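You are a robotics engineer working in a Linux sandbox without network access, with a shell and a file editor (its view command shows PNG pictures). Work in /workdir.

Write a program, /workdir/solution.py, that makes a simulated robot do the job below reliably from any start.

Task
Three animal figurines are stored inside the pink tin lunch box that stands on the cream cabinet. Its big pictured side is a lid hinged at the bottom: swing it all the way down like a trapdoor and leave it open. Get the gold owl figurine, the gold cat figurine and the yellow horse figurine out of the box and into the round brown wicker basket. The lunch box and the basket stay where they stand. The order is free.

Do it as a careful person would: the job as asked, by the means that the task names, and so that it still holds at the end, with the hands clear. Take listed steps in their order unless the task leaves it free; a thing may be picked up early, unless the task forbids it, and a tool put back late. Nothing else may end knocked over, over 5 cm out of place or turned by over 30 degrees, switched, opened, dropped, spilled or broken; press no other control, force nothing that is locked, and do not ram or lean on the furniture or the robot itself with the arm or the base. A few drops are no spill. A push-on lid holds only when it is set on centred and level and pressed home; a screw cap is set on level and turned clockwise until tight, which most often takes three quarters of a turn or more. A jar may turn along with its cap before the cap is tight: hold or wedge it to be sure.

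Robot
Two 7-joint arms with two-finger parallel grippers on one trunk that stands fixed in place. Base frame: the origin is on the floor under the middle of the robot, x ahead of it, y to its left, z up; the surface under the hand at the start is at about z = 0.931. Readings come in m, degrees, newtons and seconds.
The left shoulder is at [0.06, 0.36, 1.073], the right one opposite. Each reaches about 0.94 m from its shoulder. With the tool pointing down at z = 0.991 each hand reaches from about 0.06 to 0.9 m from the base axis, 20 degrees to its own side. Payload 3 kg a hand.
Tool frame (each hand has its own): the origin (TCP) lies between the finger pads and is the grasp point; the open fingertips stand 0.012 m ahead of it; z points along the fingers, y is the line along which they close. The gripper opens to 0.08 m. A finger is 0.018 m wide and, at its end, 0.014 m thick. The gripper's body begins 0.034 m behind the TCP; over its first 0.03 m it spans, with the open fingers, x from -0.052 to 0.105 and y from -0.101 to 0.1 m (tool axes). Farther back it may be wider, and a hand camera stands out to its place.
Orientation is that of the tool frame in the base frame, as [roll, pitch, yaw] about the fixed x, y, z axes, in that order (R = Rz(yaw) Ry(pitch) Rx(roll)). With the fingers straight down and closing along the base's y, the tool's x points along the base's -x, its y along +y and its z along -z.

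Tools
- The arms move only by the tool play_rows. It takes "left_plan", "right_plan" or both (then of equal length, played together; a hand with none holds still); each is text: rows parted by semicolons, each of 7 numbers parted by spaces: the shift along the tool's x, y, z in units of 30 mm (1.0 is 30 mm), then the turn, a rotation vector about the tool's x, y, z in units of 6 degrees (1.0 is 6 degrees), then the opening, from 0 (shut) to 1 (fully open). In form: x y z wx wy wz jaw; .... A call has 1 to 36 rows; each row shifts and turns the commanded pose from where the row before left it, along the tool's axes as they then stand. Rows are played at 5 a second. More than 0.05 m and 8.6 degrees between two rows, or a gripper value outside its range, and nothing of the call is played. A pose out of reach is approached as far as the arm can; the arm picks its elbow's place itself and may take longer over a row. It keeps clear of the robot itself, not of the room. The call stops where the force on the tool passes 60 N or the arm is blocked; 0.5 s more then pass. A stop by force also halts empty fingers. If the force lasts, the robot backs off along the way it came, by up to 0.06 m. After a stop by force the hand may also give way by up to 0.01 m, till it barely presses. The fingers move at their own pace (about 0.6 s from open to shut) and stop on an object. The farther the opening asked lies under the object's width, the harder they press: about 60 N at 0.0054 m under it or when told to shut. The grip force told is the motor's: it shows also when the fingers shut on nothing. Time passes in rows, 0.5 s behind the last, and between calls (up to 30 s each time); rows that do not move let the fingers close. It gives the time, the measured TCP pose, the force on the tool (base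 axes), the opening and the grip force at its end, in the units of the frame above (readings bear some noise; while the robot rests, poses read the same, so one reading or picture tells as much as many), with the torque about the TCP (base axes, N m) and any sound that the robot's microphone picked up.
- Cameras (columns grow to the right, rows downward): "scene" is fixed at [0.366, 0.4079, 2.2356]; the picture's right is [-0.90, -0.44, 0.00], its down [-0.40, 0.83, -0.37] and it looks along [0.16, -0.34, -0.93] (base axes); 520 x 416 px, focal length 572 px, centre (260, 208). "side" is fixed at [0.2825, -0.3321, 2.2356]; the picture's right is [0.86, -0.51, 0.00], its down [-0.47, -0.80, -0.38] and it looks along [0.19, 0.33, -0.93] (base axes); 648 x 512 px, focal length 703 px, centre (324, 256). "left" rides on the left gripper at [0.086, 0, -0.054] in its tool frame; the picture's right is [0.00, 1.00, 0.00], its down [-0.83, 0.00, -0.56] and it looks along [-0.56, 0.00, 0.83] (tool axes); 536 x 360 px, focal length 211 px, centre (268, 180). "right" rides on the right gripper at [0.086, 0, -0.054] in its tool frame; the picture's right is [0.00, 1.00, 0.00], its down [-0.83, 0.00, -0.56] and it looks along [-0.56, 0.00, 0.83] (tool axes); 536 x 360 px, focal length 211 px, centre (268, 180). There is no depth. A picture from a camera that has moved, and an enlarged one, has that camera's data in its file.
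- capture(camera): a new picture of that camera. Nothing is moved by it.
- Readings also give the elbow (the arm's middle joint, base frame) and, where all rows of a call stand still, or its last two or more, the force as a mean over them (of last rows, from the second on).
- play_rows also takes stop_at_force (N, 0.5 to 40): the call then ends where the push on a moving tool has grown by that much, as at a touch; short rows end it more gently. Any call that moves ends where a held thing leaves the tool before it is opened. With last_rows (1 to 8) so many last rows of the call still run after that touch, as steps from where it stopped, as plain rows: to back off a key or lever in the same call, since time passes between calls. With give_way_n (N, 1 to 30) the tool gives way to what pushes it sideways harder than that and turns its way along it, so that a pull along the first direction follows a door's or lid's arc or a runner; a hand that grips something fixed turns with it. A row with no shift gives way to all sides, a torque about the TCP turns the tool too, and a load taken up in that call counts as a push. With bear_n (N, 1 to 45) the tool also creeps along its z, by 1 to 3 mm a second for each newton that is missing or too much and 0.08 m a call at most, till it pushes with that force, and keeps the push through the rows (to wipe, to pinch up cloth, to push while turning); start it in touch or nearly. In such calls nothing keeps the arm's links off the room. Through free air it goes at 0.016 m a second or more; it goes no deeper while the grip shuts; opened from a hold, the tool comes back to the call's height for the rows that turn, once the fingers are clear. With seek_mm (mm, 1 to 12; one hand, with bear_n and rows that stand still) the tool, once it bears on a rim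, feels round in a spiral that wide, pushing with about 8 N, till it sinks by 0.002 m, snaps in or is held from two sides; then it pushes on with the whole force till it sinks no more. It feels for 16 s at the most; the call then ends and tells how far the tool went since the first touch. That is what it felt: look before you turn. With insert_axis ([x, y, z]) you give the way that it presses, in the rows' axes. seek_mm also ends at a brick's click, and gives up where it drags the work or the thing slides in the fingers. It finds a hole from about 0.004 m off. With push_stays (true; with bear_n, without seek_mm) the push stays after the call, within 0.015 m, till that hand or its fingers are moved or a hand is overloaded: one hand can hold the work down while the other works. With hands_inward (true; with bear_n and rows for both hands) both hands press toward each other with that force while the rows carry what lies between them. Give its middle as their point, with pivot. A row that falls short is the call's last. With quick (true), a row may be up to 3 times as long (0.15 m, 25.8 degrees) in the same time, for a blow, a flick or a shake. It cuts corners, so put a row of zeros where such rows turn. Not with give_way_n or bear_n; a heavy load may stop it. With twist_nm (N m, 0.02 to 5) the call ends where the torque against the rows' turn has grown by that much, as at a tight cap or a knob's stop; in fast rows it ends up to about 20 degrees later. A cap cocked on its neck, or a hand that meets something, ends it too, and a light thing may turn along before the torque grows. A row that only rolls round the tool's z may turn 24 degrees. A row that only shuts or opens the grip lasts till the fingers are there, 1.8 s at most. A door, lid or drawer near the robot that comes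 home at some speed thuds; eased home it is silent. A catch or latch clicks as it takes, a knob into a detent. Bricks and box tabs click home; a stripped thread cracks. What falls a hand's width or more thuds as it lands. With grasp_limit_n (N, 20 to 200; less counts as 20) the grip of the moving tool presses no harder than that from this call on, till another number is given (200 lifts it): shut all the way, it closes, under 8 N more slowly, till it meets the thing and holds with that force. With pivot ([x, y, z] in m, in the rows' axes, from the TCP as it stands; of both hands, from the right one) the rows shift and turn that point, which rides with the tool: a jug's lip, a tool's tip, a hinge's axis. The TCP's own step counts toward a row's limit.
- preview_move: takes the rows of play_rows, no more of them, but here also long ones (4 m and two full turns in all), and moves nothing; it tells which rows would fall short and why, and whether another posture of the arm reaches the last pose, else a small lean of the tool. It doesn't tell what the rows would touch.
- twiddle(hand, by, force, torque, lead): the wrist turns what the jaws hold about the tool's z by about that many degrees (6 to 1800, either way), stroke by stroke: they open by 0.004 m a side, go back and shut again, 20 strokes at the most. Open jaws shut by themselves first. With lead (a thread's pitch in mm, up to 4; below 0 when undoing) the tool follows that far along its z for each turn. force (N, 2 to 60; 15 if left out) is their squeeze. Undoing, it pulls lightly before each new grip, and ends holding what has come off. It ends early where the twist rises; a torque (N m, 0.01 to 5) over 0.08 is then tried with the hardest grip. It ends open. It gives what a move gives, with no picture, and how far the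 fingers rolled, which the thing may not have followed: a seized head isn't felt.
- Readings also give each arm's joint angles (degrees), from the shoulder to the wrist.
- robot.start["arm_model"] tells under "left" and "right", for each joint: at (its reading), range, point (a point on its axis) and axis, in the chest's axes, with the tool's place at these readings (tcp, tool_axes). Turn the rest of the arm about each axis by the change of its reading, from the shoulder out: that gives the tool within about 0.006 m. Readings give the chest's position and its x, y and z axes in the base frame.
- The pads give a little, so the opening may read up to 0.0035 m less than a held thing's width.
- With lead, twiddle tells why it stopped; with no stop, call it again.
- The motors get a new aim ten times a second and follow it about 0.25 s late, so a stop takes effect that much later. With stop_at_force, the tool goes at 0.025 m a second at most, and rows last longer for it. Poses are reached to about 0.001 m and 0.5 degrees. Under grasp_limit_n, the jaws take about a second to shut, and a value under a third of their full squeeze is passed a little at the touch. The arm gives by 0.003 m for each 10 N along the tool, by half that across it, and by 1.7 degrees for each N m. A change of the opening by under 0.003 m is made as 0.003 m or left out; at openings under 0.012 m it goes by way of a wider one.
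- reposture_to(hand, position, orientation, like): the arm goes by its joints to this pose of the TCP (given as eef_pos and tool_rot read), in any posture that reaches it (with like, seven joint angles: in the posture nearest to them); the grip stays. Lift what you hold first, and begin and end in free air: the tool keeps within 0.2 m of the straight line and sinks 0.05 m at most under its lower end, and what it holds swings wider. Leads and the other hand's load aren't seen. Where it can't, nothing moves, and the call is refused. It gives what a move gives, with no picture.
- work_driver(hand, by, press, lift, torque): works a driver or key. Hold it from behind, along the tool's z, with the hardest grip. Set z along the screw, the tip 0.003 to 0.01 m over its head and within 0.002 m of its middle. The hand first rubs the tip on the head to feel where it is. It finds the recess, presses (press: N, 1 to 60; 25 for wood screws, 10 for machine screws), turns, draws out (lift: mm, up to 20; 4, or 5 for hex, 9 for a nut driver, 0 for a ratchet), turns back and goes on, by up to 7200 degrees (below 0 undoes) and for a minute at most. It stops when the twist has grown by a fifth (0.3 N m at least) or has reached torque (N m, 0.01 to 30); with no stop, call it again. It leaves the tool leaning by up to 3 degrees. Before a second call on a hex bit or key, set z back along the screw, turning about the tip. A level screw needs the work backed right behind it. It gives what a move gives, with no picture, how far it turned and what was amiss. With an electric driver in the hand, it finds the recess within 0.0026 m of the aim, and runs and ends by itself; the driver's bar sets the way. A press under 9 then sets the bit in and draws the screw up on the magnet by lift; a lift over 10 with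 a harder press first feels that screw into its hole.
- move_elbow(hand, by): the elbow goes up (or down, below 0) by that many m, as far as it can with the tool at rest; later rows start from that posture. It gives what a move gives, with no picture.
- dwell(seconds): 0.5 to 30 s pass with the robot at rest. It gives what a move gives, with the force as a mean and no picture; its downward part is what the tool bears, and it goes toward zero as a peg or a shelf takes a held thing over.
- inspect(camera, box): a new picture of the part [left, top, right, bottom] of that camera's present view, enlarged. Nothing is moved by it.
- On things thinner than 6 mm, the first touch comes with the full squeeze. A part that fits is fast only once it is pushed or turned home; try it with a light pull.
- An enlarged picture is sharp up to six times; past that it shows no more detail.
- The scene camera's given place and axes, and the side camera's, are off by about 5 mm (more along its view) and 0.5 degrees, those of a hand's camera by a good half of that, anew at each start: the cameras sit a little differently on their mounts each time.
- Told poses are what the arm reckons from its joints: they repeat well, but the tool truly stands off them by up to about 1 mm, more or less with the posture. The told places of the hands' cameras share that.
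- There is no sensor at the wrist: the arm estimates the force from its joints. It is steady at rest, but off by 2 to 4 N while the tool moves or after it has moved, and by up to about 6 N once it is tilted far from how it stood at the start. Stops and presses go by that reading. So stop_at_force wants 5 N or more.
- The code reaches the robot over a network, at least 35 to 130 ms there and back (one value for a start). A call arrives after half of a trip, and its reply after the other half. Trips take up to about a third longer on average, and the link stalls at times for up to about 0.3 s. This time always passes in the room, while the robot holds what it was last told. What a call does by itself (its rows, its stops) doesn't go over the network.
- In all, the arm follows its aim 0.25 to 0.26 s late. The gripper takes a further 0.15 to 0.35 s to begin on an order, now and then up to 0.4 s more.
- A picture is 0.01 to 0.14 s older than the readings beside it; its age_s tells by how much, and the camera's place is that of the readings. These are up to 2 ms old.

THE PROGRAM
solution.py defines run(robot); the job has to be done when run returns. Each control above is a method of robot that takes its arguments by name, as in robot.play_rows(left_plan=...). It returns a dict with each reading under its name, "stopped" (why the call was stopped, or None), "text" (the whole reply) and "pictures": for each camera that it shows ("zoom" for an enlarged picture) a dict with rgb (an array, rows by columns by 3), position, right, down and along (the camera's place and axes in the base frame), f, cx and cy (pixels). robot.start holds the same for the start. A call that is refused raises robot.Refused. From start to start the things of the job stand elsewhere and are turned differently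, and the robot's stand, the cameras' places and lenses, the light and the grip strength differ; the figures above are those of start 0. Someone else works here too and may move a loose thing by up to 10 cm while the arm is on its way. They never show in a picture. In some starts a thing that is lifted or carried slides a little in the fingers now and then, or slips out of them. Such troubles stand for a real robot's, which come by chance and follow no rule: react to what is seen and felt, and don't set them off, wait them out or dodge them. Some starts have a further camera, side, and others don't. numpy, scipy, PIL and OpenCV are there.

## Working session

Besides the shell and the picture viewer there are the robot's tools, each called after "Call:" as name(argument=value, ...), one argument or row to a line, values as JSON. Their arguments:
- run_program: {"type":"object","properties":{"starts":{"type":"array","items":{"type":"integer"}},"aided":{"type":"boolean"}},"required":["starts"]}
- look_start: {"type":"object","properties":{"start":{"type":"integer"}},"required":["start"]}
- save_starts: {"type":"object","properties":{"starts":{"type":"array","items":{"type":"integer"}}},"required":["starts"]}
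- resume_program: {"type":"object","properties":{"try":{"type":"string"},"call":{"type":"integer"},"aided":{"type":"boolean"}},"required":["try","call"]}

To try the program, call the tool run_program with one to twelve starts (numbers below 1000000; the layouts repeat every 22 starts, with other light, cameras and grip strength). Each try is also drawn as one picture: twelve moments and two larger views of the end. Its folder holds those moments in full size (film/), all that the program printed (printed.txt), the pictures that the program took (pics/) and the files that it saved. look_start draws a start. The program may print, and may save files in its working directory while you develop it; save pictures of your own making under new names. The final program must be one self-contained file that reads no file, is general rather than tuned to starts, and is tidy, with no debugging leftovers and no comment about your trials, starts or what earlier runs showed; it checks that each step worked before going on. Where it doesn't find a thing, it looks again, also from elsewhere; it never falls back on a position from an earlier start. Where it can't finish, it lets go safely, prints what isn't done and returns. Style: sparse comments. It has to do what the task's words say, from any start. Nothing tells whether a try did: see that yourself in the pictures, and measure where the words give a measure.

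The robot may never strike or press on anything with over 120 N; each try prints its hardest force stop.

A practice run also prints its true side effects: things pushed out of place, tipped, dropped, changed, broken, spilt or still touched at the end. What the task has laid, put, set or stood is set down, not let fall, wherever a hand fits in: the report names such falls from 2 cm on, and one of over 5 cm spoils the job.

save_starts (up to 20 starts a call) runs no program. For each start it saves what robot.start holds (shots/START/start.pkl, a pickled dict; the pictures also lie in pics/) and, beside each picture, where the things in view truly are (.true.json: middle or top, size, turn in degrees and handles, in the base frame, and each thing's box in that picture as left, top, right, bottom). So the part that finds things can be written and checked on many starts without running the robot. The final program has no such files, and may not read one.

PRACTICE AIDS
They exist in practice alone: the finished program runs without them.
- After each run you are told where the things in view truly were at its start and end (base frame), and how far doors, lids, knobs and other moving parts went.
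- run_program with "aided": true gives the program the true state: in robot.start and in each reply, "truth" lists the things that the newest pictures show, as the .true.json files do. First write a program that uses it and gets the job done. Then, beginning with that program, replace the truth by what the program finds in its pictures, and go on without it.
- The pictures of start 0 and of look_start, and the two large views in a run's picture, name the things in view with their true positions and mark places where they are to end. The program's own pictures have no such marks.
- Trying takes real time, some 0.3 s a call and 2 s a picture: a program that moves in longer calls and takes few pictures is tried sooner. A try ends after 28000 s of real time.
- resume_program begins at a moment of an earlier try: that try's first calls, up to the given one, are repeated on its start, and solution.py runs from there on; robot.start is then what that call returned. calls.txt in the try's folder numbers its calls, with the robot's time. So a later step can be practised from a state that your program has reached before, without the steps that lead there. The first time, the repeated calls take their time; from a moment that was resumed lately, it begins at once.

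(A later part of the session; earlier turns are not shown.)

```bash
cd /workdir && cat dev/p4_rig.py dev/p5_plan.py | head -c 29000
```

```text
# ---------------------------------------------------------------- moving the arms

class Rig:
    """The robot's controls, with moves that are checked against the room first."""

    def __init__(self, robot):
        self.robot = robot
        self.state = dict(robot.start)
        self.arms = {hand: Arm(hand, robot.start) for hand in HANDS}
        self.opening = {hand: FULL_OPEN for hand in HANDS}
        self.random = np.random.default_rng(2)

    def call(self, control, **arguments):
        try:
            reply = getattr(self.robot, control)(**arguments)
        except self.robot.Refused as why:
            raise Trouble(f"{control} was refused: {why}") from None
        self.state.update(reply)
        return reply

    def tool(self, hand):
        axes = Rotation.from_euler("xyz", self.state[hand + "_tool_rot"], degrees=True).as_matrix()
        return pose(self.state[hand + "_eef_pos"], axes)

    def joints(self, hand):
        return np.array(self.state[hand + "_joint angles"])

    def width(self, hand):
        return self.state[hand + "_gripper_width"]

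    def short_of(self, hand, goal):
        return norm(goal[:3, 3] - self.tool(hand)[:3, 3])

    def play(self, hand, rows, **options):
        """Returns why the rows were stopped, or None."""
        for first in range(0, len(rows), 36):
            plan = "; ".join(" ".join(f"{value:.5f}" for value in row) for row in rows[first:first + 36])
            stopped = self.call("play_rows", **{hand + "_plan": plan}, **options)["stopped"]
            if stopped:
                return stopped
        return None

    def follow(self, hand, goals, speed=0.12, openings=None, **options):
        """Straight lines through the goals. Returns why the move was stopped, or None."""
        here, rows = self.tool(hand), []
        for index, goal in enumerate(goals):
            if openings is not None:
                self.opening[hand] = openings[index]
            count = max(norm(goal[:3, 3] - here[:3, 3]) / (speed / 5), norm(twist(here, goal)) / 6, 1)
            for step in between(here, goal, int(np.ceil(count))):
                rows.append([*to_local(here, step[:3, 3]) / 0.03, *twist(here, step) / 6,
                             self.opening[hand] / FULL_OPEN])
                here = step
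        return self.play(hand, rows, **options)

    def move(self, hand, goals, **options):
        stopped = self.follow(hand, goals, **options)
        if stopped or self.short_of(hand, goals[-1]) > 0.008:
            raise Trouble(stopped or "the hand didn't get where it should")

    def set_opening(self, hand, opening, **options):
        self.opening[hand] = min(opening, FULL_OPEN)
        self.play(hand, [[0] * 6 + [self.opening[hand] / FULL_OPEN]] * 3, **options)

    def settle(self):
        self.call("dwell", seconds=0.6)

    def balls_before(self, camera):
        """The parts of the robot that may stand in the camera's way."""
        balls = []
        for hand, arm in self.arms.items():
            if hand == camera:
                fingers = finger_balls(self.width(hand))
                balls.append(np.column_stack([to_world(self.tool(hand), fingers[:, :3]), fingers[:, 3] + 0.005]))
            else:
                balls.append(np.column_stack([arm.centres(self.joints(hand)[None])[0], arm.radii + 0.004]))
        return np.vstack(balls)

    def clearance(self, room, hand, q, with_hand=True, other=None):
        """Least gap of the arm in each posture to the room, the two arm stands and the other arm."""
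        arm, idle = self.arms[hand], HANDS[hand == "left"]
        centres = arm.centres(q)
        gaps = room.distance(centres)
        if not with_hand:
            gaps[:, -len(HAND_OUTLINE):] = 1
        other = self.joints(idle) if other is None else other
        body = [np.column_stack([self.arms[idle].centres(other[None])[0], self.arms[idle].radii + 0.02])[::2]]
        body += [row_of_balls(a.shoulder - 0.2 * UP, a.shoulder, 0.11, 3) for a in self.arms.values()]
        gaps[:, 6:] = np.minimum(gaps[:, 6:], balls_distance(centres[:, 6:], np.vstack(body)))
        return (gaps - arm.radii).min(1)

    def track(self, room, hand, q, paths):
        """Follows each path from its posture. Returns the first and last postures and a cost (inf: no way)."""
        arm = self.arms[hand]
        q, first, cost = q.copy(), None, np.zeros(len(q))
        for index in range(paths.shape[1]):
            alive = np.flatnonzero(np.isfinite(cost))
            if not len(alive):
                break
            moved, arrived = arm.solve(q[alive], paths[alive, index], 5 if index else 14)
            gap = self.clearance(room, hand, moved, with_hand=False, other=PARKED)
            smooth = (np.abs(moved - q[alive]).max(1) < 40) | (index == 0)
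            here = arm.strain(moved) + 4 * np.maximum(1 - gap / 0.06, 0) ** 2
            cost[alive] = np.where(arrived & smooth & (gap > 0.012), np.maximum(cost[alive], here), np.inf)
            q[alive] = moved
            first = q.copy() if index == 0 else first
        return first, q, cost

    def best_postures(self, room, hand, paths, tries=12):
        """For each path, the best posture to begin it in, the posture at its end, and the cost."""
        arm = self.arms[hand]
        first, last, cost = np.zeros((len(paths), 7)), np.zeros((len(paths), 7)), np.full(len(paths), np.inf)
        near = np.flatnonzero(arm.within_reach(paths).all(1))
        if len(near):
            guesses = arm.guesses(paths[near, 0], tries)
            guesses[:, 0] = self.joints(hand)
            starts, ends, costs = self.track(room, hand, guesses.reshape(-1, 7), np.repeat(paths[near], tries, 0))
            costs += 0.003 * norm(starts - self.joints(hand))
            best = costs.reshape(-1, tries).argmin(1) + tries * np.arange(len(near))
            first[near], last[near], cost[near] = starts[best], ends[best], costs[best]
        return first, last, cost

    def choose(self, room, paths, costs, hands=HANDS):
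        """The best of the paths, as its index, the hand for it and the posture to begin it in."""
        paths, offers = np.array(paths), []
        for hand in hands:
            first, _, cost = self.best_postures(room, hand, paths)
            index = np.argmin(cost + costs)
            offers.append(((cost + costs)[index], index, hand, first[index]))
        cost, index, hand, q = min(offers, key=SCORE)
        if not np.isfinite(cost):
            raise Trouble("no clear posture reaches there")
        return index, hand, q

    def route(self, room, hand, goal):
        """Postures to pass on a clear way to the goal."""
        start = self.joints(hand)
        ends = self.clearance(room, hand, np.array([start, goal]))

        def clear(a, b, margin):
            a, b = np.broadcast_arrays(a, b)
            share = np.linspace(0, 1, int(np.abs(b - a).max() / 6) + 3)[:, None, None]
            q = (a + share * (b - a)).reshape(-1, 7)
            wanted = np.minimum(ends[0] + 0.0004 * norm(q - start), ends[1] + 0.0004 * norm(q - goal)) - 0.006
            return (self.clearance(room, hand, q) > np.minimum(wanted, margin)).reshape(len(share), -1).all(0)

        arm = self.arms[hand]
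        for margin, scatter in product((0.045, 0.03, 0.022), (12, 20, 35)):
            if clear(start[None], goal[None], margin)[0]:
                return [goal]
            vias = start + self.random.uniform(0, 1, (100, 1)) * (goal - start)
            vias = np.clip(vias + self.random.normal(0, scatter, vias.shape), arm.low + 10, arm.high - 10)
            vias = vias[(self.clearance(room, hand, vias) > margin + 0.005) & (vias[:, 3] > 45)]
            if not len(vias):
                continue
            pairs = list(product(vias[clear(start, vias, margin)], vias[clear(goal, vias, margin)]))
            pairs.sort(key=lambda pair: norm(pair[0] - start) + norm(pair[1] - pair[0]) + norm(goal - pair[1]))
            for a, b in pairs[:60]:
                if clear(a[None], b[None], margin)[0]:
                    return [a, goal] if (a == b).all() else [a, b, goal]
        raise Trouble("no clear way for the arm")

    def pass_through(self, hand, via):
        """Goes to a posture, in legs short enough to keep to the checked way. Tells whether it got there."""
        arm, start = self.arms[hand], self.joints(hand)
        for q in np.linspace(start, via, int(np.ceil((np.abs(via - start).max() - 1) / 45)) + 1)[1:]:
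            tool = arm.tool_at(q)
            angles = Rotation.from_matrix(tool[:3, :3]).as_euler("xyz", degrees=True)
            try:
                stopped = self.call("reposture_to", hand=hand, position=tool[:3, 3].tolist(),
                                    orientation=angles.tolist(), like=q.tolist())["stopped"]
            except Trouble:
                self.move(hand, arm.tool_at(np.linspace(self.joints(hand), q, 9)[1:6]))
                return False
            if stopped:
                raise Trouble(stopped)
            if norm(np.subtract(*arm.centres(np.array([self.joints(hand), q])))).max() > 0.06:
                return False
        return True

    def travel(self, room, hand, goal):
        for _ in range(5):
            if all(self.pass_through(hand, via) for via in self.route(room, hand, goal)):
                return
        raise Trouble("the arm didn't take up its posture")

    def parked(self, hand):
        return np.abs(self.joints(hand) - PARKED).max() < 10

    def park(self, room, hand):
        if not self.parked(hand):
            self.travel(room, hand, PARKED)

    def bring(self, room, hand, q):
        self.park(room, HANDS[hand == "left"])
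        self.travel(room, hand, q)


# ---------------------------------------------------------------- planning the lid and the transfers

def lid_stroke(box, lean, aside, flip):
    """Tool poses and openings: into the gap behind the lid, then down with the lid resting on the near finger."""
    hinge = box.frame[:3, 3] + aside * box.frame[:3, 1]
    length = box.LID * box.scale

    def tool(tip, tilt):
        return aim(tip + TIP * box.up_lid(tilt), -box.up_lid(tilt), flip * box.frame[:3, 1])

    lid_edge = hinge + length * box.up_lid(box.angle) + 0.002 * box.up_lid(box.angle - 90)
    box_edge = hinge + box.scale * box.frame[:3, :3] @ (box.FRONT, 0, box.TOP)
    inward = box.up_lid(lean - 90)
    play = min(((box_edge - lid_edge) @ inward - FINGER) / 2, 0.008)
    opening = 0.022
    middle = lid_edge + (play - opening / 2) * inward
    poses = [tool(middle + back * box.up_lid(lean), lean) for back in (0.05, 0.008, -0.013)]
    openings = [opening] * 3
    # The fingers open half way down, where their lag swings the lid rather than pushes the box.
    first = min(box.angle + 8, 82.5)
    halfway = max(first, 44)
    stages = [(first, lean, opening, 0.016), (halfway, 35, opening, 0.016), (halfway, 35, FULL_OPEN, 0.016),
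              (halfway, 35, FULL_OPEN, 0.016), (82.5, 35, FULL_OPEN, 0.012)]
    for before, after, count in zip(stages, stages[1:], (10, 10, 3, 14)):
        for angle, tilt, opening, depth in np.linspace(before, after, count):
            edge = hinge + length * box.up_lid(angle) - 0.002 * box.up_lid(angle - 90)
            poses.append(tool(edge - depth * box.up_lid(tilt) + opening / 2 * box.up_lid(tilt - 90), tilt))
            openings.append(opening)
    return poses, openings


def plan_lid(rig, room):
    """The lean, place and flip for the lid's stroke, the hand for it and the posture to begin in."""
    options = list(product((10, 18, 25), (0.04, -0.04, 0.075, -0.075), (1, -1)))
    paths = np.array([lid_stroke(room.box, *option)[0] for option in options])[:, [0, 2, 5, 9, 12, 22, 30, 35, 39]]
    bare = replace(room, with_lid=False)
    gaps = bare.clearance(paths[:, :-2], PALM).min(1)
    costs = 0.04 * np.array(options)[:, 0] + 5 * np.maximum(1 - gaps / 0.015, 0) ** 2
    index, hand, posture = rig.choose(bare, paths, costs)
    return options[index], hand, posture


@dataclass
class Transfer:
    """One pick and place, as poses of the tool."""
    hand: str
    posture: np.ndarray
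    ready: np.ndarray
    grasp: np.ndarray
    width: float
    opening: float
    cost: float
    lifted_posture: np.ndarray
    way: list = None
    goal: np.ndarray = None
    fall: float = 0.0
    basket: Basket = None  # where the basket stood when a goal in it was chosen


def backed_off(tools, by=0.06):
    return shifted(tools, -by * tools[..., :3, 2])


def grasp_poses(figure, from_above):
    """Tool poses that grip the figurine, each with the width there and a cost."""
    axes = figure.frame[:3, :3]
    for grip in figure.shape.grips:
        point = figure.frame[:3, 3] + figure.scale * axes @ grip.point
        if grip.across is not None:
            closings = [axes @ grip.across]
        elif figure.upright:
            closings = heading(np.arange(0, 180, 15.0 if from_above else 7.5))
        else:
            closings = [unit(np.cross(UP, axes[:, 2]))]
        leans = (range(-30, 31, 10) if from_above and figure.upright else range(-60, 61, 15) if from_above
                 else range(-85, 86, 5) if figure.upright else range(-80, 81, 10))
        for closing, sign, lean in product(closings, (1, -1), leans):
            if abs(closing[2]) > 0.45 or (figure.upright and not from_above and abs(lean) < 40):
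                continue
            y = sign * closing
            z = turn(y, lean) @ unit(y * y[2] - UP)
            for short in (0.004, 0.007) if from_above else (0.001, 0.005):
                tool = aim(point - short * z, z, np.cross(y, z))
                yield tool, grip.width * figure.scale, grip.cost + 150 * short


def free_grasps(room, figure, from_above):
    """The grasps at which the hand fits in, as arrays: tool poses, widths, openings and costs."""
    tools, widths, costs = map(np.array, zip(*grasp_poses(figure, from_above)))
    others = room.without(figure.name)
    ways = np.stack([backed_off(tools, by) for by in (0, 0.015, 0.035, 0.06)], 1)
    palm = np.minimum(others.clearance(ways, PALM).min(1),
                      (room.shelf_distance(to_world(ways, PALM[:, :3])) - PALM[:, 3]).min((1, 2)) / 2.5)
    openings, best = np.zeros(len(tools)), np.full(len(tools), -1.0)
    for width, play in product(set(widths), (0.002, 0.003, 0.004, 0.006, 0.010)):
        some = np.flatnonzero((widths == width) & (palm > 0.002))
        fingers = others.clearance(ways[some, :3], finger_balls(width + 2 * play)).min(1, initial=1)
        better = np.minimum(fingers, play) > best[some]
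        best[some[better]], openings[some[better]] = np.minimum(fingers, play)[better], width + 2 * play
    costs = costs + 4 * np.maximum(1 - palm / 0.012, 0) ** 2 + 4 * np.maximum(1 - best / 0.007, 0) ** 2
    keep = [i for i in np.argsort(costs) if best[i] > 0]
    return tools[keep], widths[keep], openings[keep], costs[keep]


def reachable_grasps(rig, room, figure, from_above):
    """The best grasps for each hand and each lean of the tool."""
    tools, widths, openings, costs = (column[:300] for column in free_grasps(room, figure, from_above))
    if not len(tools):
        return []
    paths = np.stack([backed_off(tools), tools, shifted(tools, 0.015 * UP)], 1)
    kinds = np.round(np.column_stack([tools[:, 2, 0] * 10, tools[:, 2, 3] * 500]))
    found = []
    for hand in HANDS:
        first, last, cost = rig.best_postures(room, hand, paths)
        cost, taken = cost + costs, []
        for i in np.argsort(cost)[:np.isfinite(cost).sum()]:
            if taken.count(tuple(kinds[i])) < 2:
                taken.append(tuple(kinds[i]))
                found.append(Transfer(hand, first[i], paths[i, 0], tools[i], widths[i], openings[i], cost[i], last[i]))
    return sorted(found, key=lambda transfer: transfer.cost)


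def in_hand(figure, tool):
    balls = figure.balls()
    return np.column_stack([to_local(tool, balls[:, :3]), balls[:, 3]])


def resting(tools, load, level):
    """The tool poses raised or lowered so that the load just touches the level."""
    lowest = (to_world(tools, load[:, :3])[..., 2] - load[:, 3]).min(-1)
    return shifted(tools, np.multiply.outer(level - lowest, UP))


def basket_spots(room, figure, anywhere):
    """Places on the basket's floor, with costs: near the wall and close up, to leave room for the rest."""
    basket = room.basket
    ring = (basket.TAPER * basket.radius - basket.WALL - 0.03) * heading(np.arange(0, 360, 20.0))
    spots = basket.foot + np.vstack([ring, 1.17 * ring, 0.5 * ring[::2], np.zeros(3)])
    costs = np.repeat((0, 0.5, 1.5, 2), (18, 18, 9, 1))
    inside = [other.balls() for other in room.without(figure.name).figures.values() if basket.holds(other)]
    if inside:
        gap = balls_distance(spots * (1, 1, 0), np.vstack(inside) * (1, 1, 0, 1)) - figure.shape.foot_radius
        costs += 150 * np.maximum(0.008 - gap, 0) + 100 * np.maximum(gap - 0.01, 0) * (len(inside) == 1)
    keep = np.flatnonzero(costs < costs.min() + (3 if anywhere else 0.45))
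    keep = keep[::1 + len(keep) // (20 if anywhere else 8)]
    return spots[keep], costs[keep]


def basket_goals(rig, room, figure, transfer, spots, spot_costs):
    """Ways to end the transfer in the basket, with the figurine as low and as upright as the hand allows."""
    basket, others = room.basket, room.without(figure.name)
    load = in_hand(figure, transfer.grasp)
    hand = np.vstack([PALM + (0, 0, 0, 0.003), finger_balls(transfer.width + 0.012) + (0, 0, 0, 0.001), load])
    grasp, middle = transfer.grasp[:3, :3], to_local(transfer.grasp, figure.middle)
    axis = grasp.T @ figure.frame[:3, 2]
    tilted = [grasp] if figure.upright else grasp @ turn(EY, np.arange(-90, 91, 15))
    tilted = [axes for axes in tilted if axes[2, 2] < -0.8]
    options = list(product(tilted, range(-160, 161, 20), range(len(spots))))
    if not options:
        return []
    axes = turn(UP, [yaw for _, yaw, _ in options]) @ np.array([axes for axes, _, _ in options])
    tools = resting(pose(spots[[spot for _, _, spot in options]] - axes @ middle, axes), load,
                    basket.foot[2] + basket.FLOOR)
    costs = np.array([spot_costs[spot] + 0.004 * abs(yaw) for _, yaw, spot in options]) + 1 - axes[:, 2] @ axis
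    found, waiting = [], np.flatnonzero(rig.arms[transfer.hand].within_reach(tools))
    outside = replace(others, basket=None, figures={}).clearance(tools[waiting], PALM, floors=False)
    costs[waiting] += 3 * np.maximum(1 - outside / 0.02, 0) ** 2
    waiting = waiting[outside > 0.005]
    for fall in (0, 0.003, 0.006, 0.009, 0.012, 0.016, 0.022, 0.03, 0.038):
        raised = shifted(tools[waiting], fall * UP)
        fits = others.clearance(raised, hand, floors=False) > 0
        found += [replace(transfer, goal=goal, fall=fall, basket=basket, cost=transfer.cost + cost + 250 * fall)
                  for goal, cost in zip(raised[fits], costs[waiting[fits]])]
        waiting = waiting[~fits]
        if len(found) > 30:
            break
    return found


def ways_to_basket(room, figure, transfer):
    """Corner points of the carry: straight across, round the box's corner, or over the box."""
    load = in_hand(figure, transfer.grasp)
    ends = np.array([transfer.grasp, transfer.goal])
    up, over = resting(ends, load, room.basket.foot[2] + room.basket.height + 0.02)
    start, end = to_local(room.box.frame, ends[:, :3, 3])
    corner = between(up, over, 2)[0]
    corner[:2, 3] = to_world(room.box.frame, np.array([(min(start[0], -0.13), end[1], 0)]))[0, :2]
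    high = resting(ends, load, room.table + 0.235)
    return [([up, between(up, over, 2)[0], over], 0.0), ([up, corner, over], 0.3), ([*high, over], 1.5)]


def best_carry(rig, room, figure, transfers):
    """The cheapest of the transfers whose way is clear for load, hand and arm."""
    others, best = room.without(figure.name), None
    transfers = sorted(transfers, key=lambda transfer: transfer.cost)
    for first in range(0, len(transfers), 90):
        if best and best.cost < transfers[first].cost + 0.7:
            break
        for hand in HANDS:
            batch, paths = [], []
            for transfer in transfers[first:first + 90]:
                if transfer.hand != hand:
                    continue
                corners = [transfer.grasp, *transfer.way, transfer.goal]
                path = np.array([step for a, b in zip(corners, corners[1:]) for step in between(a, b, 5)])
                load = in_hand(figure, transfer.grasp)
                palm, gaps = (others.clearance(path, balls, floors=False) for balls in (PALM, load))
                least = min(0, others.clearance(transfer.grasp, load, floors=False)) - 0.001
                if palm.min() > 0.001 and gaps.min() > least:
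                    tight = 2 * max(1 - np.minimum(palm, gaps)[9:-5].min() / 0.018, 0) ** 2
                    batch.append(replace(transfer, cost=transfer.cost + tight))
                    paths.append(path)
            if batch:
                starts = np.array([transfer.lifted_posture for transfer in batch])
                costs = rig.track(others, hand, starts, np.array(paths))[2] + [transfer.cost for transfer in batch]
                if costs.min() < (best.cost if best else np.inf):
                    best = replace(batch[costs.argmin()], cost=costs.min())
    return best


def plan_to_basket(rig, room, figure, grasps, anywhere):
    spots = basket_spots(room, figure, anywhere)
    goals = [goal for transfer in grasps for goal in basket_goals(rig, room, figure, transfer, *spots)]
    goals = sorted(goals, key=lambda transfer: transfer.cost)[:300]
    return best_carry(rig, room, figure, [replace(goal, way=way, cost=goal.cost + cost)
                                          for goal in goals for way, cost in ways_to_basket(room, figure, goal)])


def plan_to_lid(rig, room, figure, grasps):
    """Draws the figurine out onto the open lid, where it can be gripped from above."""
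    box, options = room.box, []
    side = np.sign(to_local(box.frame, room.basket.foot)[1])
    outward = -np.clip(to_local(box.frame, figure.middle)[0] + 0.045, 0, 0.12) * box.frame[:3, 0]
    # A foot that touches the lid's edge would take the box along, so it is swung inward before the lift.
    swing = turn(box.frame[:3, 1], -5 * (figure.upright and box.holds(figure)))
    spots = ((0.125, 0.045, 0), (0.125, 0, 0.3), (0.10, 0.045, 0.8), (0.125, -0.045, 1))
    for transfer, (out, aside, cost), yaw, lift in product(grasps[:16], spots, (0, -20, 20), (0.026, 0.018)):
        spot = to_world(box.lid_frame(), box.scale * np.array([(0.002, side * aside, out)]))[0]
        grasp, axes = transfer.grasp, turn(UP, yaw) @ transfer.grasp[:3, :3]
        goal = resting(pose(spot - axes @ to_local(grasp, figure.middle), axes), in_hand(figure, grasp), spot[2])
        swung = pose(grasp[:3, 3] + 0.003 * UP, swing @ grasp[:3, :3])
        way = [swung, shifted(swung, (lift - 0.003) * UP), shifted(grasp, 0.026 * UP + outward),
               shifted(goal, 0.02 * UP)]
        options.append(replace(transfer, way=way, goal=goal, cost=transfer.cost + cost + 0.01 * abs(yaw) - 60 * lift))
    return best_carry(rig, room, figure, options)


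def plan_transfer(rig, room, figure):
    """Into the basket if the hand can get low enough there with it, else to a better place on the lid."""
    direct = None
    if not room.box.holds(figure):
        grasps = reachable_grasps(rig, room, figure, True)
        for anywhere in (False, True):
            direct = plan_to_basket(rig, room, figure, grasps, anywhere) or direct
            if direct and direct.fall < 0.01:
                return direct
    transfer = direct or plan_to_lid(rig, room, figure, reachable_grasps(rig, room, figure, False))
    if not transfer:
        raise Trouble(f"no way found to take the {figure.name}")
    return transfer


def plan_onward(rig, room, figure, transfer):
    """A new way into the basket for a figurine that is already held."""
    held = replace(transfer, grasp=rig.tool(transfer.hand), lifted_posture=rig.joints(transfer.hand))
    onward = plan_to_basket(rig, room, figure, [held], True)
    if not onward:
        raise Trouble("the basket can't be reached with this grip")
    return onward


def plan_retreat(room, tool, opening):
    """Two steps up or back, whichever leaves the hand more room."""
    balls, ways = np.vstack([PALM, finger_balls(opening)]), []
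    for first in (shifted(tool, 0.055 * UP), backed_off(tool, 0.055)):
        for second in (shifted(first, 0.04 * UP), backed_off(first, 0.04)):
            gaps = room.clearance(np.array(between(tool, first, 6) + between(first, second, 3)), balls)
            ways.append((np.minimum(gaps, 0.01).sum(), [first, second]))
    return max(ways, key=SCORE)[1]


def plan_views(rig, room, mount, target, radius, elevation):
    """A hand and two postures in which its camera sees the surroundings of the target from different sides."""
    cameras, costs = [], []
    bearings = np.arange(90, 270, 15) + rig.random.uniform(0, 15)
    distance = np.clip(2.3 * radius, 0.23, 0.34)
    for bearing, height, farther, roll in product(bearings, (25, 38, 52, 68), (0, 0.04), (0, 180)):
        away = room.box.frame[:3, :3] @ turn(UP, bearing) @ turn(EY, -height)
        camera = aim(target + (distance + farther) * away[:, 0], -away[:, 0], turn(away[:, 0], roll) @ -away[:, 1])
        cameras.append(camera @ pose(np.zeros(3), turn(EX, -8)))
        costs.append(0.02 * abs(height - elevation) + 0.005 * abs(bearing - 180) + 5 * farther)
    tools = np.array(cameras) @ np.linalg.inv(mount)
    eyes = np.array(cameras)[:, :3, 3]
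    keep = ((room.clearance(tools, HAND_OUTLINE) > 0.035)
            & (room.shelf_distance(np.linspace(eyes, target, 8)[:-1]).min(0) > 0.02))
    tools, eyes, costs = tools[keep], eyes[keep], np.array(costs)[keep]
    marks = np.vstack([target, target + 0.6 * radius * heading(np.arange(0, 360, 45.0))])
    shown = replace(room, figures={}).shows(np.repeat(eyes, len(marks), 0), np.tile(marks, (len(eyes), 1)))
    costs -= 4 * shown.reshape(len(eyes), -1).mean(1)
    apart = np.degrees(norm(unit(eyes - target)[:, None] - unit(eyes - target)))
    offers = [(np.inf, None, None)]
    for hand in HANDS if len(tools) else ():
        q, _, cost = rig.best_postures(room, hand, tools[:, None], 6)
        cost += costs + 0.5 * rig.parked(hand)
        pairs = cost[:, None] + cost + 0.15 * np.maximum(42 - apart, 0) + 0.004 * norm(q[:, None] - q)
        pair = q[list(np.unravel_index(pairs.argmin(), pairs.shape))]
        offers.append((pairs.min(), hand, pair[np.argsort(norm(pair - rig.joints(hand)))]))
    cost, hand, postures = min(offers, key=SCORE)
    if not np.isfinite(cost):
        raise Trouble("no clear place to look from")
    return hand, postures
```

```bash
cd /workdir && cat dev/p4_rig.py dev/p5_plan.py | tail -c +29001
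```

```text
(no output)
```

```bash
cd /workdir && cat dev/p6_sight.py
```

```text
# ---------------------------------------------------------------- pictures

CAMERAS = ("scene", "side", *HANDS)
MERIT = attrgetter("merit")
WIDE, NARROW = (0.025, 0.018, 0.012, 0.008), (0.008, 0.005, 0.003, 0.002)
TO_TONES = np.array([[1 / 3, 1 / 3, 1 / 3], [1, -1, 0], [0, -1, 1]], np.float32).T


def ramp(value, no, yes):
    """Runs from -1 at no to 1 at yes."""
    return np.clip(2 * (value - no) / (yes - no) - 1, -1, 1)


def sample(image, pixels):
    spots = np.clip(pixels, -99, 9999).astype(np.float32).reshape(len(pixels), -1, 2)
    return cv2.remap(image, spots, None, cv2.INTER_LINEAR).reshape(pixels.shape[:-1] + image.shape[2:])


def lattice(frame, xs, ys):
    return to_world(frame, np.stack(np.meshgrid(xs, ys, 0.0, indexing="ij"), -1)[:, :, 0])


def camera_frame(picture):
    return aim(picture["position"], np.array(picture["along"]), np.array(picture["right"]))


class View:
    """A picture as tones: the logarithms of brightness, red over green and blue over green."""

    def __init__(self, camera, picture, robot_balls):
        self.index = CAMERAS.index(camera)
        self.told = camera_frame(picture)
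        self.frame = self.told
        self.focal, self.centre = picture["f"], np.array([picture["cx"], picture["cy"]]) - 0.5
        rgb = cv2.GaussianBlur(np.asarray(picture["rgb"], np.float32), (0, 0), 0.8)
        self.glare = (rgb.max(-1) > 250).astype(np.float32)
        self.tones, self.plain = np.log(rgb + 12) @ TO_TONES, (rgb + 12) @ TO_TONES
        away = robot_balls[:, :3] - self.eye
        cover = np.sqrt(np.maximum(norm(away) ** 2 - robot_balls[:, 3] ** 2, 0))
        free = (self.rays(4) @ away.T < cover).all(-1)
        self.free = cv2.resize(free.astype(np.float32), rgb.shape[1::-1], interpolation=cv2.INTER_NEAREST)

    @property
    def eye(self):
        return self.frame[:3, 3]

    def corrected(self, offset):
        return self.told @ pose(offset[:3], turn(offset[3:], 1))

    def rays(self, step):
        rows, columns = self.tones.shape[:2]
        pixels = np.stack(np.meshgrid(np.arange(0, columns, step), np.arange(0, rows, step)), -1) + (step - 1) / 2
        flat = (pixels - self.centre) / self.focal
        return unit(np.dstack([flat, np.ones(flat.shape[:2])])) @ self.frame[:3, :3].T

    def project(self, points, frame=None):
        local = to_local(self.frame if frame is None else frame, points)
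        return self.centre + self.focal * local[..., :2] / np.maximum(local[..., 2:], 1e-4)

    def pixels_per_metre(self, points):
        return self.focal / np.maximum(to_local(self.frame, points)[..., 2], 0.02)

    def commonest_tone(self, points):
        """The commonest of the brighter tones at the points; None if few of them are in sight."""
        pixels = self.project(points.reshape(-1, 3))
        tones = sample(self.tones, pixels)[sample(self.free * (1 - self.glare), pixels) > 0.99]
        if len(tones) < 40:
            return None
        tones = tones[tones[:, 0] > np.percentile(tones[:, 0], 95) - 0.4]
        tones = tones[::1 + len(tones) // 400]
        alike = norm((tones[:, None] - tones) / (0.25, 0.03, 0.03)) < 1
        return tones[alike[alike.sum(1).argmax()]].mean(0)

    def find_edges(self, strokes, span):
        """Looks across each stroke for an edge. Gives the normals, the distances in pixels, and which had one."""
        ends = self.project(strokes)
        along = unit(ends[:, 1] - ends[:, 0])
        normals = along[:, ::-1] * (1, -1)
        reach = np.maximum(span * self.pixels_per_metre(strokes[:, 0]), 3)[:, None]
        share = np.linspace(-1, 1, 49)
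        spots = (ends[:, None, :1] + (reach * share)[..., None, None] * normals[:, None, None]
                 + np.linspace(-3, 3, 4)[:, None] * along[:, None, None])
        step = (np.maximum(reach / 24, 1) * normals)[:, None, None]
        ahead, behind = sample(self.plain, spots + step).mean(2), sample(self.plain, spots - step).mean(2)
        contrast = norm((ahead - behind) * (1, 2, 2)) / ahead[..., :1].mean(1).clip(12)
        peaks = (contrast == ndimage.maximum_filter1d(contrast, 3, axis=1)) & (np.abs(share) < 1) & (contrast > 0.05)
        merit = peaks * contrast / (contrast + 0.2) * np.exp(-share ** 2)
        return normals, reach[:, 0] * share[merit.argmax(1)], peaks.any(1)


def visible_strokes(thing, view, room):
    strokes, shown = thing.outline(view.eye)
    pixels = view.project(strokes[:, 0])
    inside = (pixels > 4).all(1) & (pixels < np.array(view.free.shape[::-1]) - 5).all(1)
    shown = np.flatnonzero(shown & inside & (sample(view.free, pixels) > 0.99))
    return shown[room.shows(view.eye, strokes[shown, 0])]


def in_sight(figure, views, room):
    others = room.without(figure.name)
    return all(len(visible_strokes(figure, view, others)) > 0.4 * figure.outline(view.eye)[1].sum() for view in views)


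@dataclass
class Fit:
    """A thing with its covariance. If the cameras' offsets are found with it, they follow it in the covariance."""
    thing: object
    covariance: np.ndarray
    offsets: np.ndarray = None
    share: float = 0.0  # of the visible outline that met an edge
    count: int = 0

    @property
    def merit(self):
        return self.share * self.count / (self.count + 20)


def edge_equations(prior, change, view, room, span):
    """For each visible stroke: how it moves with the unknowns, its distance to an edge, its scale, if it has one."""
    def slopes(places):
        return ((np.array(places) - view.project(strokes[:, 0])) * normals).sum(-1).T / 1e-5

    own = len(change) - (0 if prior.offsets is None else prior.offsets.size)
    slot = slice(own + 6 * view.index, own + 6 * view.index + 6)
    if prior.offsets is not None:
        view.frame = view.corrected(prior.offsets[view.index] + change[slot])
    thing = prior.thing.changed(change[:own])
    shown = visible_strokes(thing, view, room.with_thing(thing))
    jacobian = np.zeros((len(shown), len(change)))
    if not len(shown):
        return jacobian, [], [], np.zeros(0, bool)
    strokes = thing.outline(view.eye)[0][shown]
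    normals, distances, found = view.find_edges(strokes, span)
    jacobian[:, :own] = slopes([view.project(prior.thing.changed(change[:own] + step).outline(view.eye)[0][shown, 0])
                                for step in 1e-5 * np.eye(own)])
    if prior.offsets is not None:
        offset = prior.offsets[view.index] + change[slot]
        jacobian[:, slot] = slopes([view.project(strokes[:, 0], view.corrected(offset + step))
                                    for step in 1e-5 * np.eye(6)])
    return jacobian, distances, view.pixels_per_metre(strokes[:, 0]), found


def fit_edges(prior, views, room, spans, change=None):
    """Draws the outline onto the edges in the views: an iterated Kalman update with a narrowing search."""
    change = np.zeros(len(prior.covariance)) if change is None else change
    for span in spans:
        columns = zip(*(edge_equations(prior, change, view, room, span) for view in views))
        jacobian, distances, scales, found = map(np.concatenate, columns)
        if len(found) < 15:
            return replace(prior, share=0.0, count=0)
        targets = distances + jacobian @ change
        for width in (0.8, 0.5, 0.3, 0.25):
            misses = targets - jacobian @ change
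            weights = found * (1 + (misses / (width * np.maximum(span * scales, 3))) ** 2) ** -2
            weights /= 1 + ((0.001 + 0.1 * span) * scales) ** 2
            information = np.linalg.inv(prior.covariance) + jacobian.T * weights @ jacobian
            change = np.linalg.solve(information, jacobian.T * weights @ targets)
    offsets = None if prior.offsets is None else prior.offsets + change[-prior.offsets.size:].reshape(-1, 6)
    share = (found & (np.abs(misses) < 0.7 + 0.0005 * scales)).mean()
    return Fit(prior.thing.changed(change), np.linalg.inv(information), offsets, share, len(found))


def best_fit(prior, views, room, spans, tries, enough=0.85):
    """Fits from several first guesses, till one is good."""
    draws = np.random.default_rng(3).multivariate_normal(np.zeros(len(prior.covariance)), prior.covariance, tries - 1)
    best = fit_edges(prior, views, room, spans)
    for change in 0.7 * draws:
        if best.share > enough or not best.count:
            break
        best = max(best, fit_edges(prior, views, room, spans, change), key=MERIT)
    return best


def refit(thing, play, views, room):
    """Fits a thing where it was, or near by if that is clearly better."""
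    fit = fit_edges(Fit(thing, play / 100), views, room, NARROW[2:]) if views else Fit(thing, play)
    if fit.count > 25 and fit.share < 0.88:
        moved = best_fit(Fit(thing, play), views, room, NARROW, 8, 0.9)
        if moved.share > fit.share + 0.08 and moved.count > 0.8 * fit.count:
            return moved
    return fit


def spread(*sigmas):
    return np.diag(np.hstack(sigmas) ** 2)


def pink(view):
    light, red, blue = cv2.split(view.tones)
    return np.minimum(ramp(0.5 * red + blue + 0.12 * np.minimum(light, 0), 0.02, 0.1),
                      ramp(light + red, -0.9, -0.5))


def brown(view):
    light, red, blue = cv2.split(view.tones)
    return np.minimum.reduce([ramp(light, -0.45, -0.75), ramp(red, -0.05, 0.08), ramp(red + blue, 0.65, 0.45)])


def votes(views, maps, points):
    """What the views' maps say of the points, summed; a view that doesn't show a point says nothing."""
    return sum(sample(shade * view.free, view.project(points)) for view, shade in zip(views, maps))


def summits(scores, count):
    tops = np.flatnonzero(scores == ndimage.maximum_filter(scores, 7))
    return zip(*np.unravel_index(tops[np.argsort(-scores.flat[tops])[:count]], scores.shape))


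def guess_box(views, room):
    """The place where a block of the box's size looks pink from all sides."""
    floor = lattice(pose(room.table * UP), np.arange(0.2, 1.2, 0.01), np.arange(-0.8, 0.8, 0.01))
    maps = [pink(view) for view in views]
    column = sum(votes(views, maps, floor + height * UP) for height in (0.01, 0.05, 0.13, 0.17))
    patch = lattice(np.eye(4), *[np.arange(-14, 15) * 0.01] * 2)
    yaws = np.arange(-70, 71, 5)
    depth = (Box.BACK + 0.01) / 2
    stamps = [1 + ramp(block_distance(patch @ turn(UP, yaw), (-depth, -Box.HALF, -1), (depth, Box.HALF, 1)),
                       0.005, -0.005) for yaw in yaws]
    scores = np.array([cv2.filter2D(column, -1, stamp / stamp.sum()) for stamp in stamps])
    if room.box:
        scores[:, norm(floor - room.box.point(depth, 0, 0)) > 0.16] = -99
    k, i, j = next(summits(scores, 1))
    frame = pose(floor[i, j] + Box.HINGE * UP - depth * heading(yaws[k]), turn(UP, yaws[k]))
    return replace(room.box, frame=frame) if room.box else Box(frame, 1.0, 8)


def guess_baskets(views, room):
    """Places on the top where a tub of the basket's size looks brown from all sides, and what is round it doesn't."""
    floor = lattice(pose(room.table * UP), np.arange(0.1, 1.2, 0.01), np.arange(-0.9, 0.9, 0.01))
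    maps = [brown(view) for view in views]
    column = sum(votes(views, maps, floor + height * UP) for height in (0.04, 0.07, 0.095))
    radius = norm(lattice(np.eye(4), *[np.arange(-12, 13) * 0.01] * 2))
    inner, outer = radius < 0.075, (radius > 0.085) & (radius < 0.125)
    scores = cv2.filter2D(column, -1, inner / inner.sum() - 0.8 * outer / outer.sum())
    scores[(room.inland(floor) < 0) | (room.shelf_distance(floor) < 0.04) | (room.box.distance(floor) < 0.04)] = -99
    return [Basket(floor[i, j], 0.081, 0.097) for i, j in summits(scores, 3)]


def find_shelf(views, frame):
    """The near corner of the dark shelf beside the box, as a frame that is square with the box's."""
    floor = lattice(frame, np.arange(-0.6, 0.2, 0.005), np.arange(0.08, 0.55, 0.005))
    seen = np.array([votes([view], [ramp(view.tones @ (1, -3, 0), -0.6, -1)], floor) for view in views])
    dark = np.where(seen.min(0) < 0, seen.min(0), seen.max(0))
    stamp = np.zeros((41, 41))
    stamp[14:, 14:] = -1 / (27 ** 2 - 21 ** 2)
    stamp[20:, 20:] = 1 / 21 ** 2
    scores = cv2.filter2D(dark, -1, stamp, borderType=cv2.BORDER_CONSTANT)
    spot = next(summits(scores, 1))
    return pose(floor[spot], frame[:3, :3]) @ pose((-0.012, -0.006, 0)) if scores[spot] > 1 else None


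def find_top(views, frame):
    """The front, back and right edges of the cabinet's top, in the box's frame."""
    steps = np.arange(-0.9, 0.6, 0.005)
    floor, profiles = lattice(frame, steps, steps), np.zeros((3, len(steps)))
    for view in views:
        pixels = view.project(floor)
        tones, free = sample(view.tones, pixels), (sample(view.free, pixels) > 0.99) & (steps < 0.2)
        cream = free & (norm(tones / (0.5, 0.1, 0.1)) < 1)
        for profile, (axis, way) in zip(profiles, ((0, -1), (0, 1), (1, -1))):
            step = np.minimum(norm((np.roll(tones, -2 * way, axis) - tones) * (1, 3, 3)), 0.15) ** 2
            inside = cream & np.roll(cream, 4 * way, axis)
            profile += (step * inside * np.roll(free, -2 * way, axis)).sum(1 - axis)
    beyond = [steps < -0.1, steps > Box.BACK - 0.01, steps < -0.2]
    return tuple(steps[np.argmax(profiles * beyond, 1)])


def clues(view, name, room, place):
    """Per pixel: how much it looks like the figurine, and the direction of the edge there (as a doubled angle)."""
    size = view.free.shape[::-1]
    per_mm = view.pixels_per_metre(place) / 1000
    shrink = min(1.3 / per_mm, 1)
    tones = cv2.resize(view.tones, None, fx=shrink, fy=shrink, interpolation=cv2.INTER_AREA)
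    per_mm *= shrink
    down, across = np.gradient(tones * np.float32((1, 1.5, 1.5)), axis=(0, 1))
    strength = (across ** 2 + down ** 2).sum(-1)
    edges = np.dstack([(across ** 2 - down ** 2).sum(-1), 2 * (across * down).sum(-1)]) / (strength[..., None] + 0.003)
    light, red, blue = cv2.split(tones)
    yellow = ramp(blue, -0.25, -0.5)
    green = np.minimum(ramp(red, 0, -0.1), ramp(light, -0.5, -0.8))
    if name == "owl":
        busy = np.uint8(np.clip(np.sqrt(strength) * per_mm * 2000, 0, 255))
        look = np.minimum(ramp(cv2.medianBlur(busy, 2 * int(3 + 4 * per_mm) + 1) / 2000, 0.025, 0.06), -yellow)
    else:
        look = yellow if name == "cat" else np.maximum(yellow, green)
    maps = cv2.resize(np.dstack([look, cv2.GaussianBlur(edges, (0, 0), per_mm)]).astype(np.float32), size)
    free = view.free.copy()
    for other in room.without(name).figures.values():
        for ball in other.balls():
            radius = (ball[3] + 0.001) * view.pixels_per_metre(ball[:3])
            cv2.circle(free, view.project(ball[:3]).clip(-9999, 9999).astype(int), int(radius), 0, -1)
    return maps * free[..., None]


def likeness(figure, views, maps, shifts, room=None):
    """How well the figurine, at each of the shifts, agrees with the views."""
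    total, count = np.zeros(len(shifts)), 0
    for view, seen in zip(views, maps):
        strokes, shown = figure.outline(view.eye)
        strokes = strokes[visible_strokes(figure, view, room) if room else shown]
        if len(strokes) < 20:
            continue
        ends = view.project(strokes)
        x, y = unit(ends[:, 1] - ends[:, 0]).T
        outward = np.column_stack([-y, x]) * np.maximum(0.0025 * view.pixels_per_metre(figure.middle), 2)
        pixels = view.project(strokes[:, 0] + shifts[:, None])
        on, inside, outside = (sample(seen, pixels + way * outward) for way in (0, -1, 1.5))
        core = sample(seen, view.project(figure.balls()[12:, :3] + shifts[:, None]))[..., 0].mean(1)
        total += (on[..., 1] * (y * y - x * x) - on[..., 2] * 2 * x * y
                  + 0.2 * (inside[..., 0] - outside[..., 0]) + 0.15 * core[:, None]).sum(1)
        count += len(strokes)
    return total / (count + 15)


def stances(name, scale, upright):
    """The figurine standing or lying in all directions, on the level 0 and with its middle over the origin."""
    def laid(axes):
        figure = Figure(name, pose(np.zeros(3), axes), scale)
        balls = figure.balls()
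        return figure.shifted((*-figure.middle[:2], (balls[:, 3] - balls[:, 2]).max()))

    def lying(roll):
        return min((laid(turn(EY, tilt) @ turn(UP, roll)) for tilt in range(70, 115, 3)), key=lambda f: f.middle[2])

    rolls = (75, 115, -75, -115) if name == "horse" else (0, 90, 180, 270)
    return [laid(turn(UP, yaw) @ figure.frame[:3, :3])
            for figure in ([laid(np.eye(3))] if upright else map(lying, rolls)) for yaw in range(0, 360, 15)]


def best_shift(figure, views, maps, step):
    shifts = lattice(np.eye(4), *[np.arange(-6, 7) * step] * 2).reshape(-1, 3)
    scores = likeness(figure, views, maps, shifts)
    return scores.max(), figure.shifted(shifts[scores.argmax()])


def refine_figure(figure, views, maps, room, play=0.006):
    """Fits the figurine to the edges near by. Returns its likeness and the figurine."""
    loose = 1 if figure.upright else 4
    covariance = spread(play, play, 0.0007 * loose, loose, loose, 15, 0.012)
    covariance[3:6, 3:6] += 200 * np.outer(figure.frame[:3, 2], figure.frame[:3, 2])
    figure = fit_edges(Fit(figure, covariance), views, room, (0.004, 0.003, 0.003, 0.002)).thing
    return likeness(figure, views, maps, np.zeros((1, 3)), room.without(figure.name))[0], figure


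def find_figure(name, scale, views, room, around, radius):
    """Searches the surfaces round a place. Returns the best likeness and the figurine that has it."""
    maps = [clues(view, name, room, around) for view in views]
    floor = lattice(pose(around), *[np.arange(-radius, radius, 0.005)] * 2)
    floor[..., 2] = room.level(floor)
    others, middles, guesses = room.without(name), floor + 0.025 * UP, []
    taken = (others.distance(middles, floors=False) < 0.007) | (room.inland(floor) < -0.01)
    shown = [others.shows(view.eye, middles.reshape(-1, 3)).reshape(taken.shape) for view in views]
    for upright, heights in ((True, (0.005, 0.025, 0.042, 0.06)), (False, (0.01, 0.02, 0.03))):
        heat = sum(np.maximum(sample(seen[..., 0], view.project(floor + z * UP)), -0.4) * mask
                   for view, seen, mask in zip(views, maps, shown) for z in heights)
        heat = cv2.GaussianBlur(heat, (0, 0), 1.5)
        found = [best_shift(figure.shifted(floor[spot]), views, maps, 0.0035)
                 for spot, figure in product(summits(np.where(taken, -99, heat), 4), stances(name, scale, upright))]
        found = [best_shift(figure, views, maps, 0.002) for _, figure in sorted(found, key=SCORE)[-12:]]
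        guesses += sorted(found, key=SCORE)[-3:]
    return max((refine_figure(figure, views, maps, room) for _, figure in guesses), key=SCORE)
```

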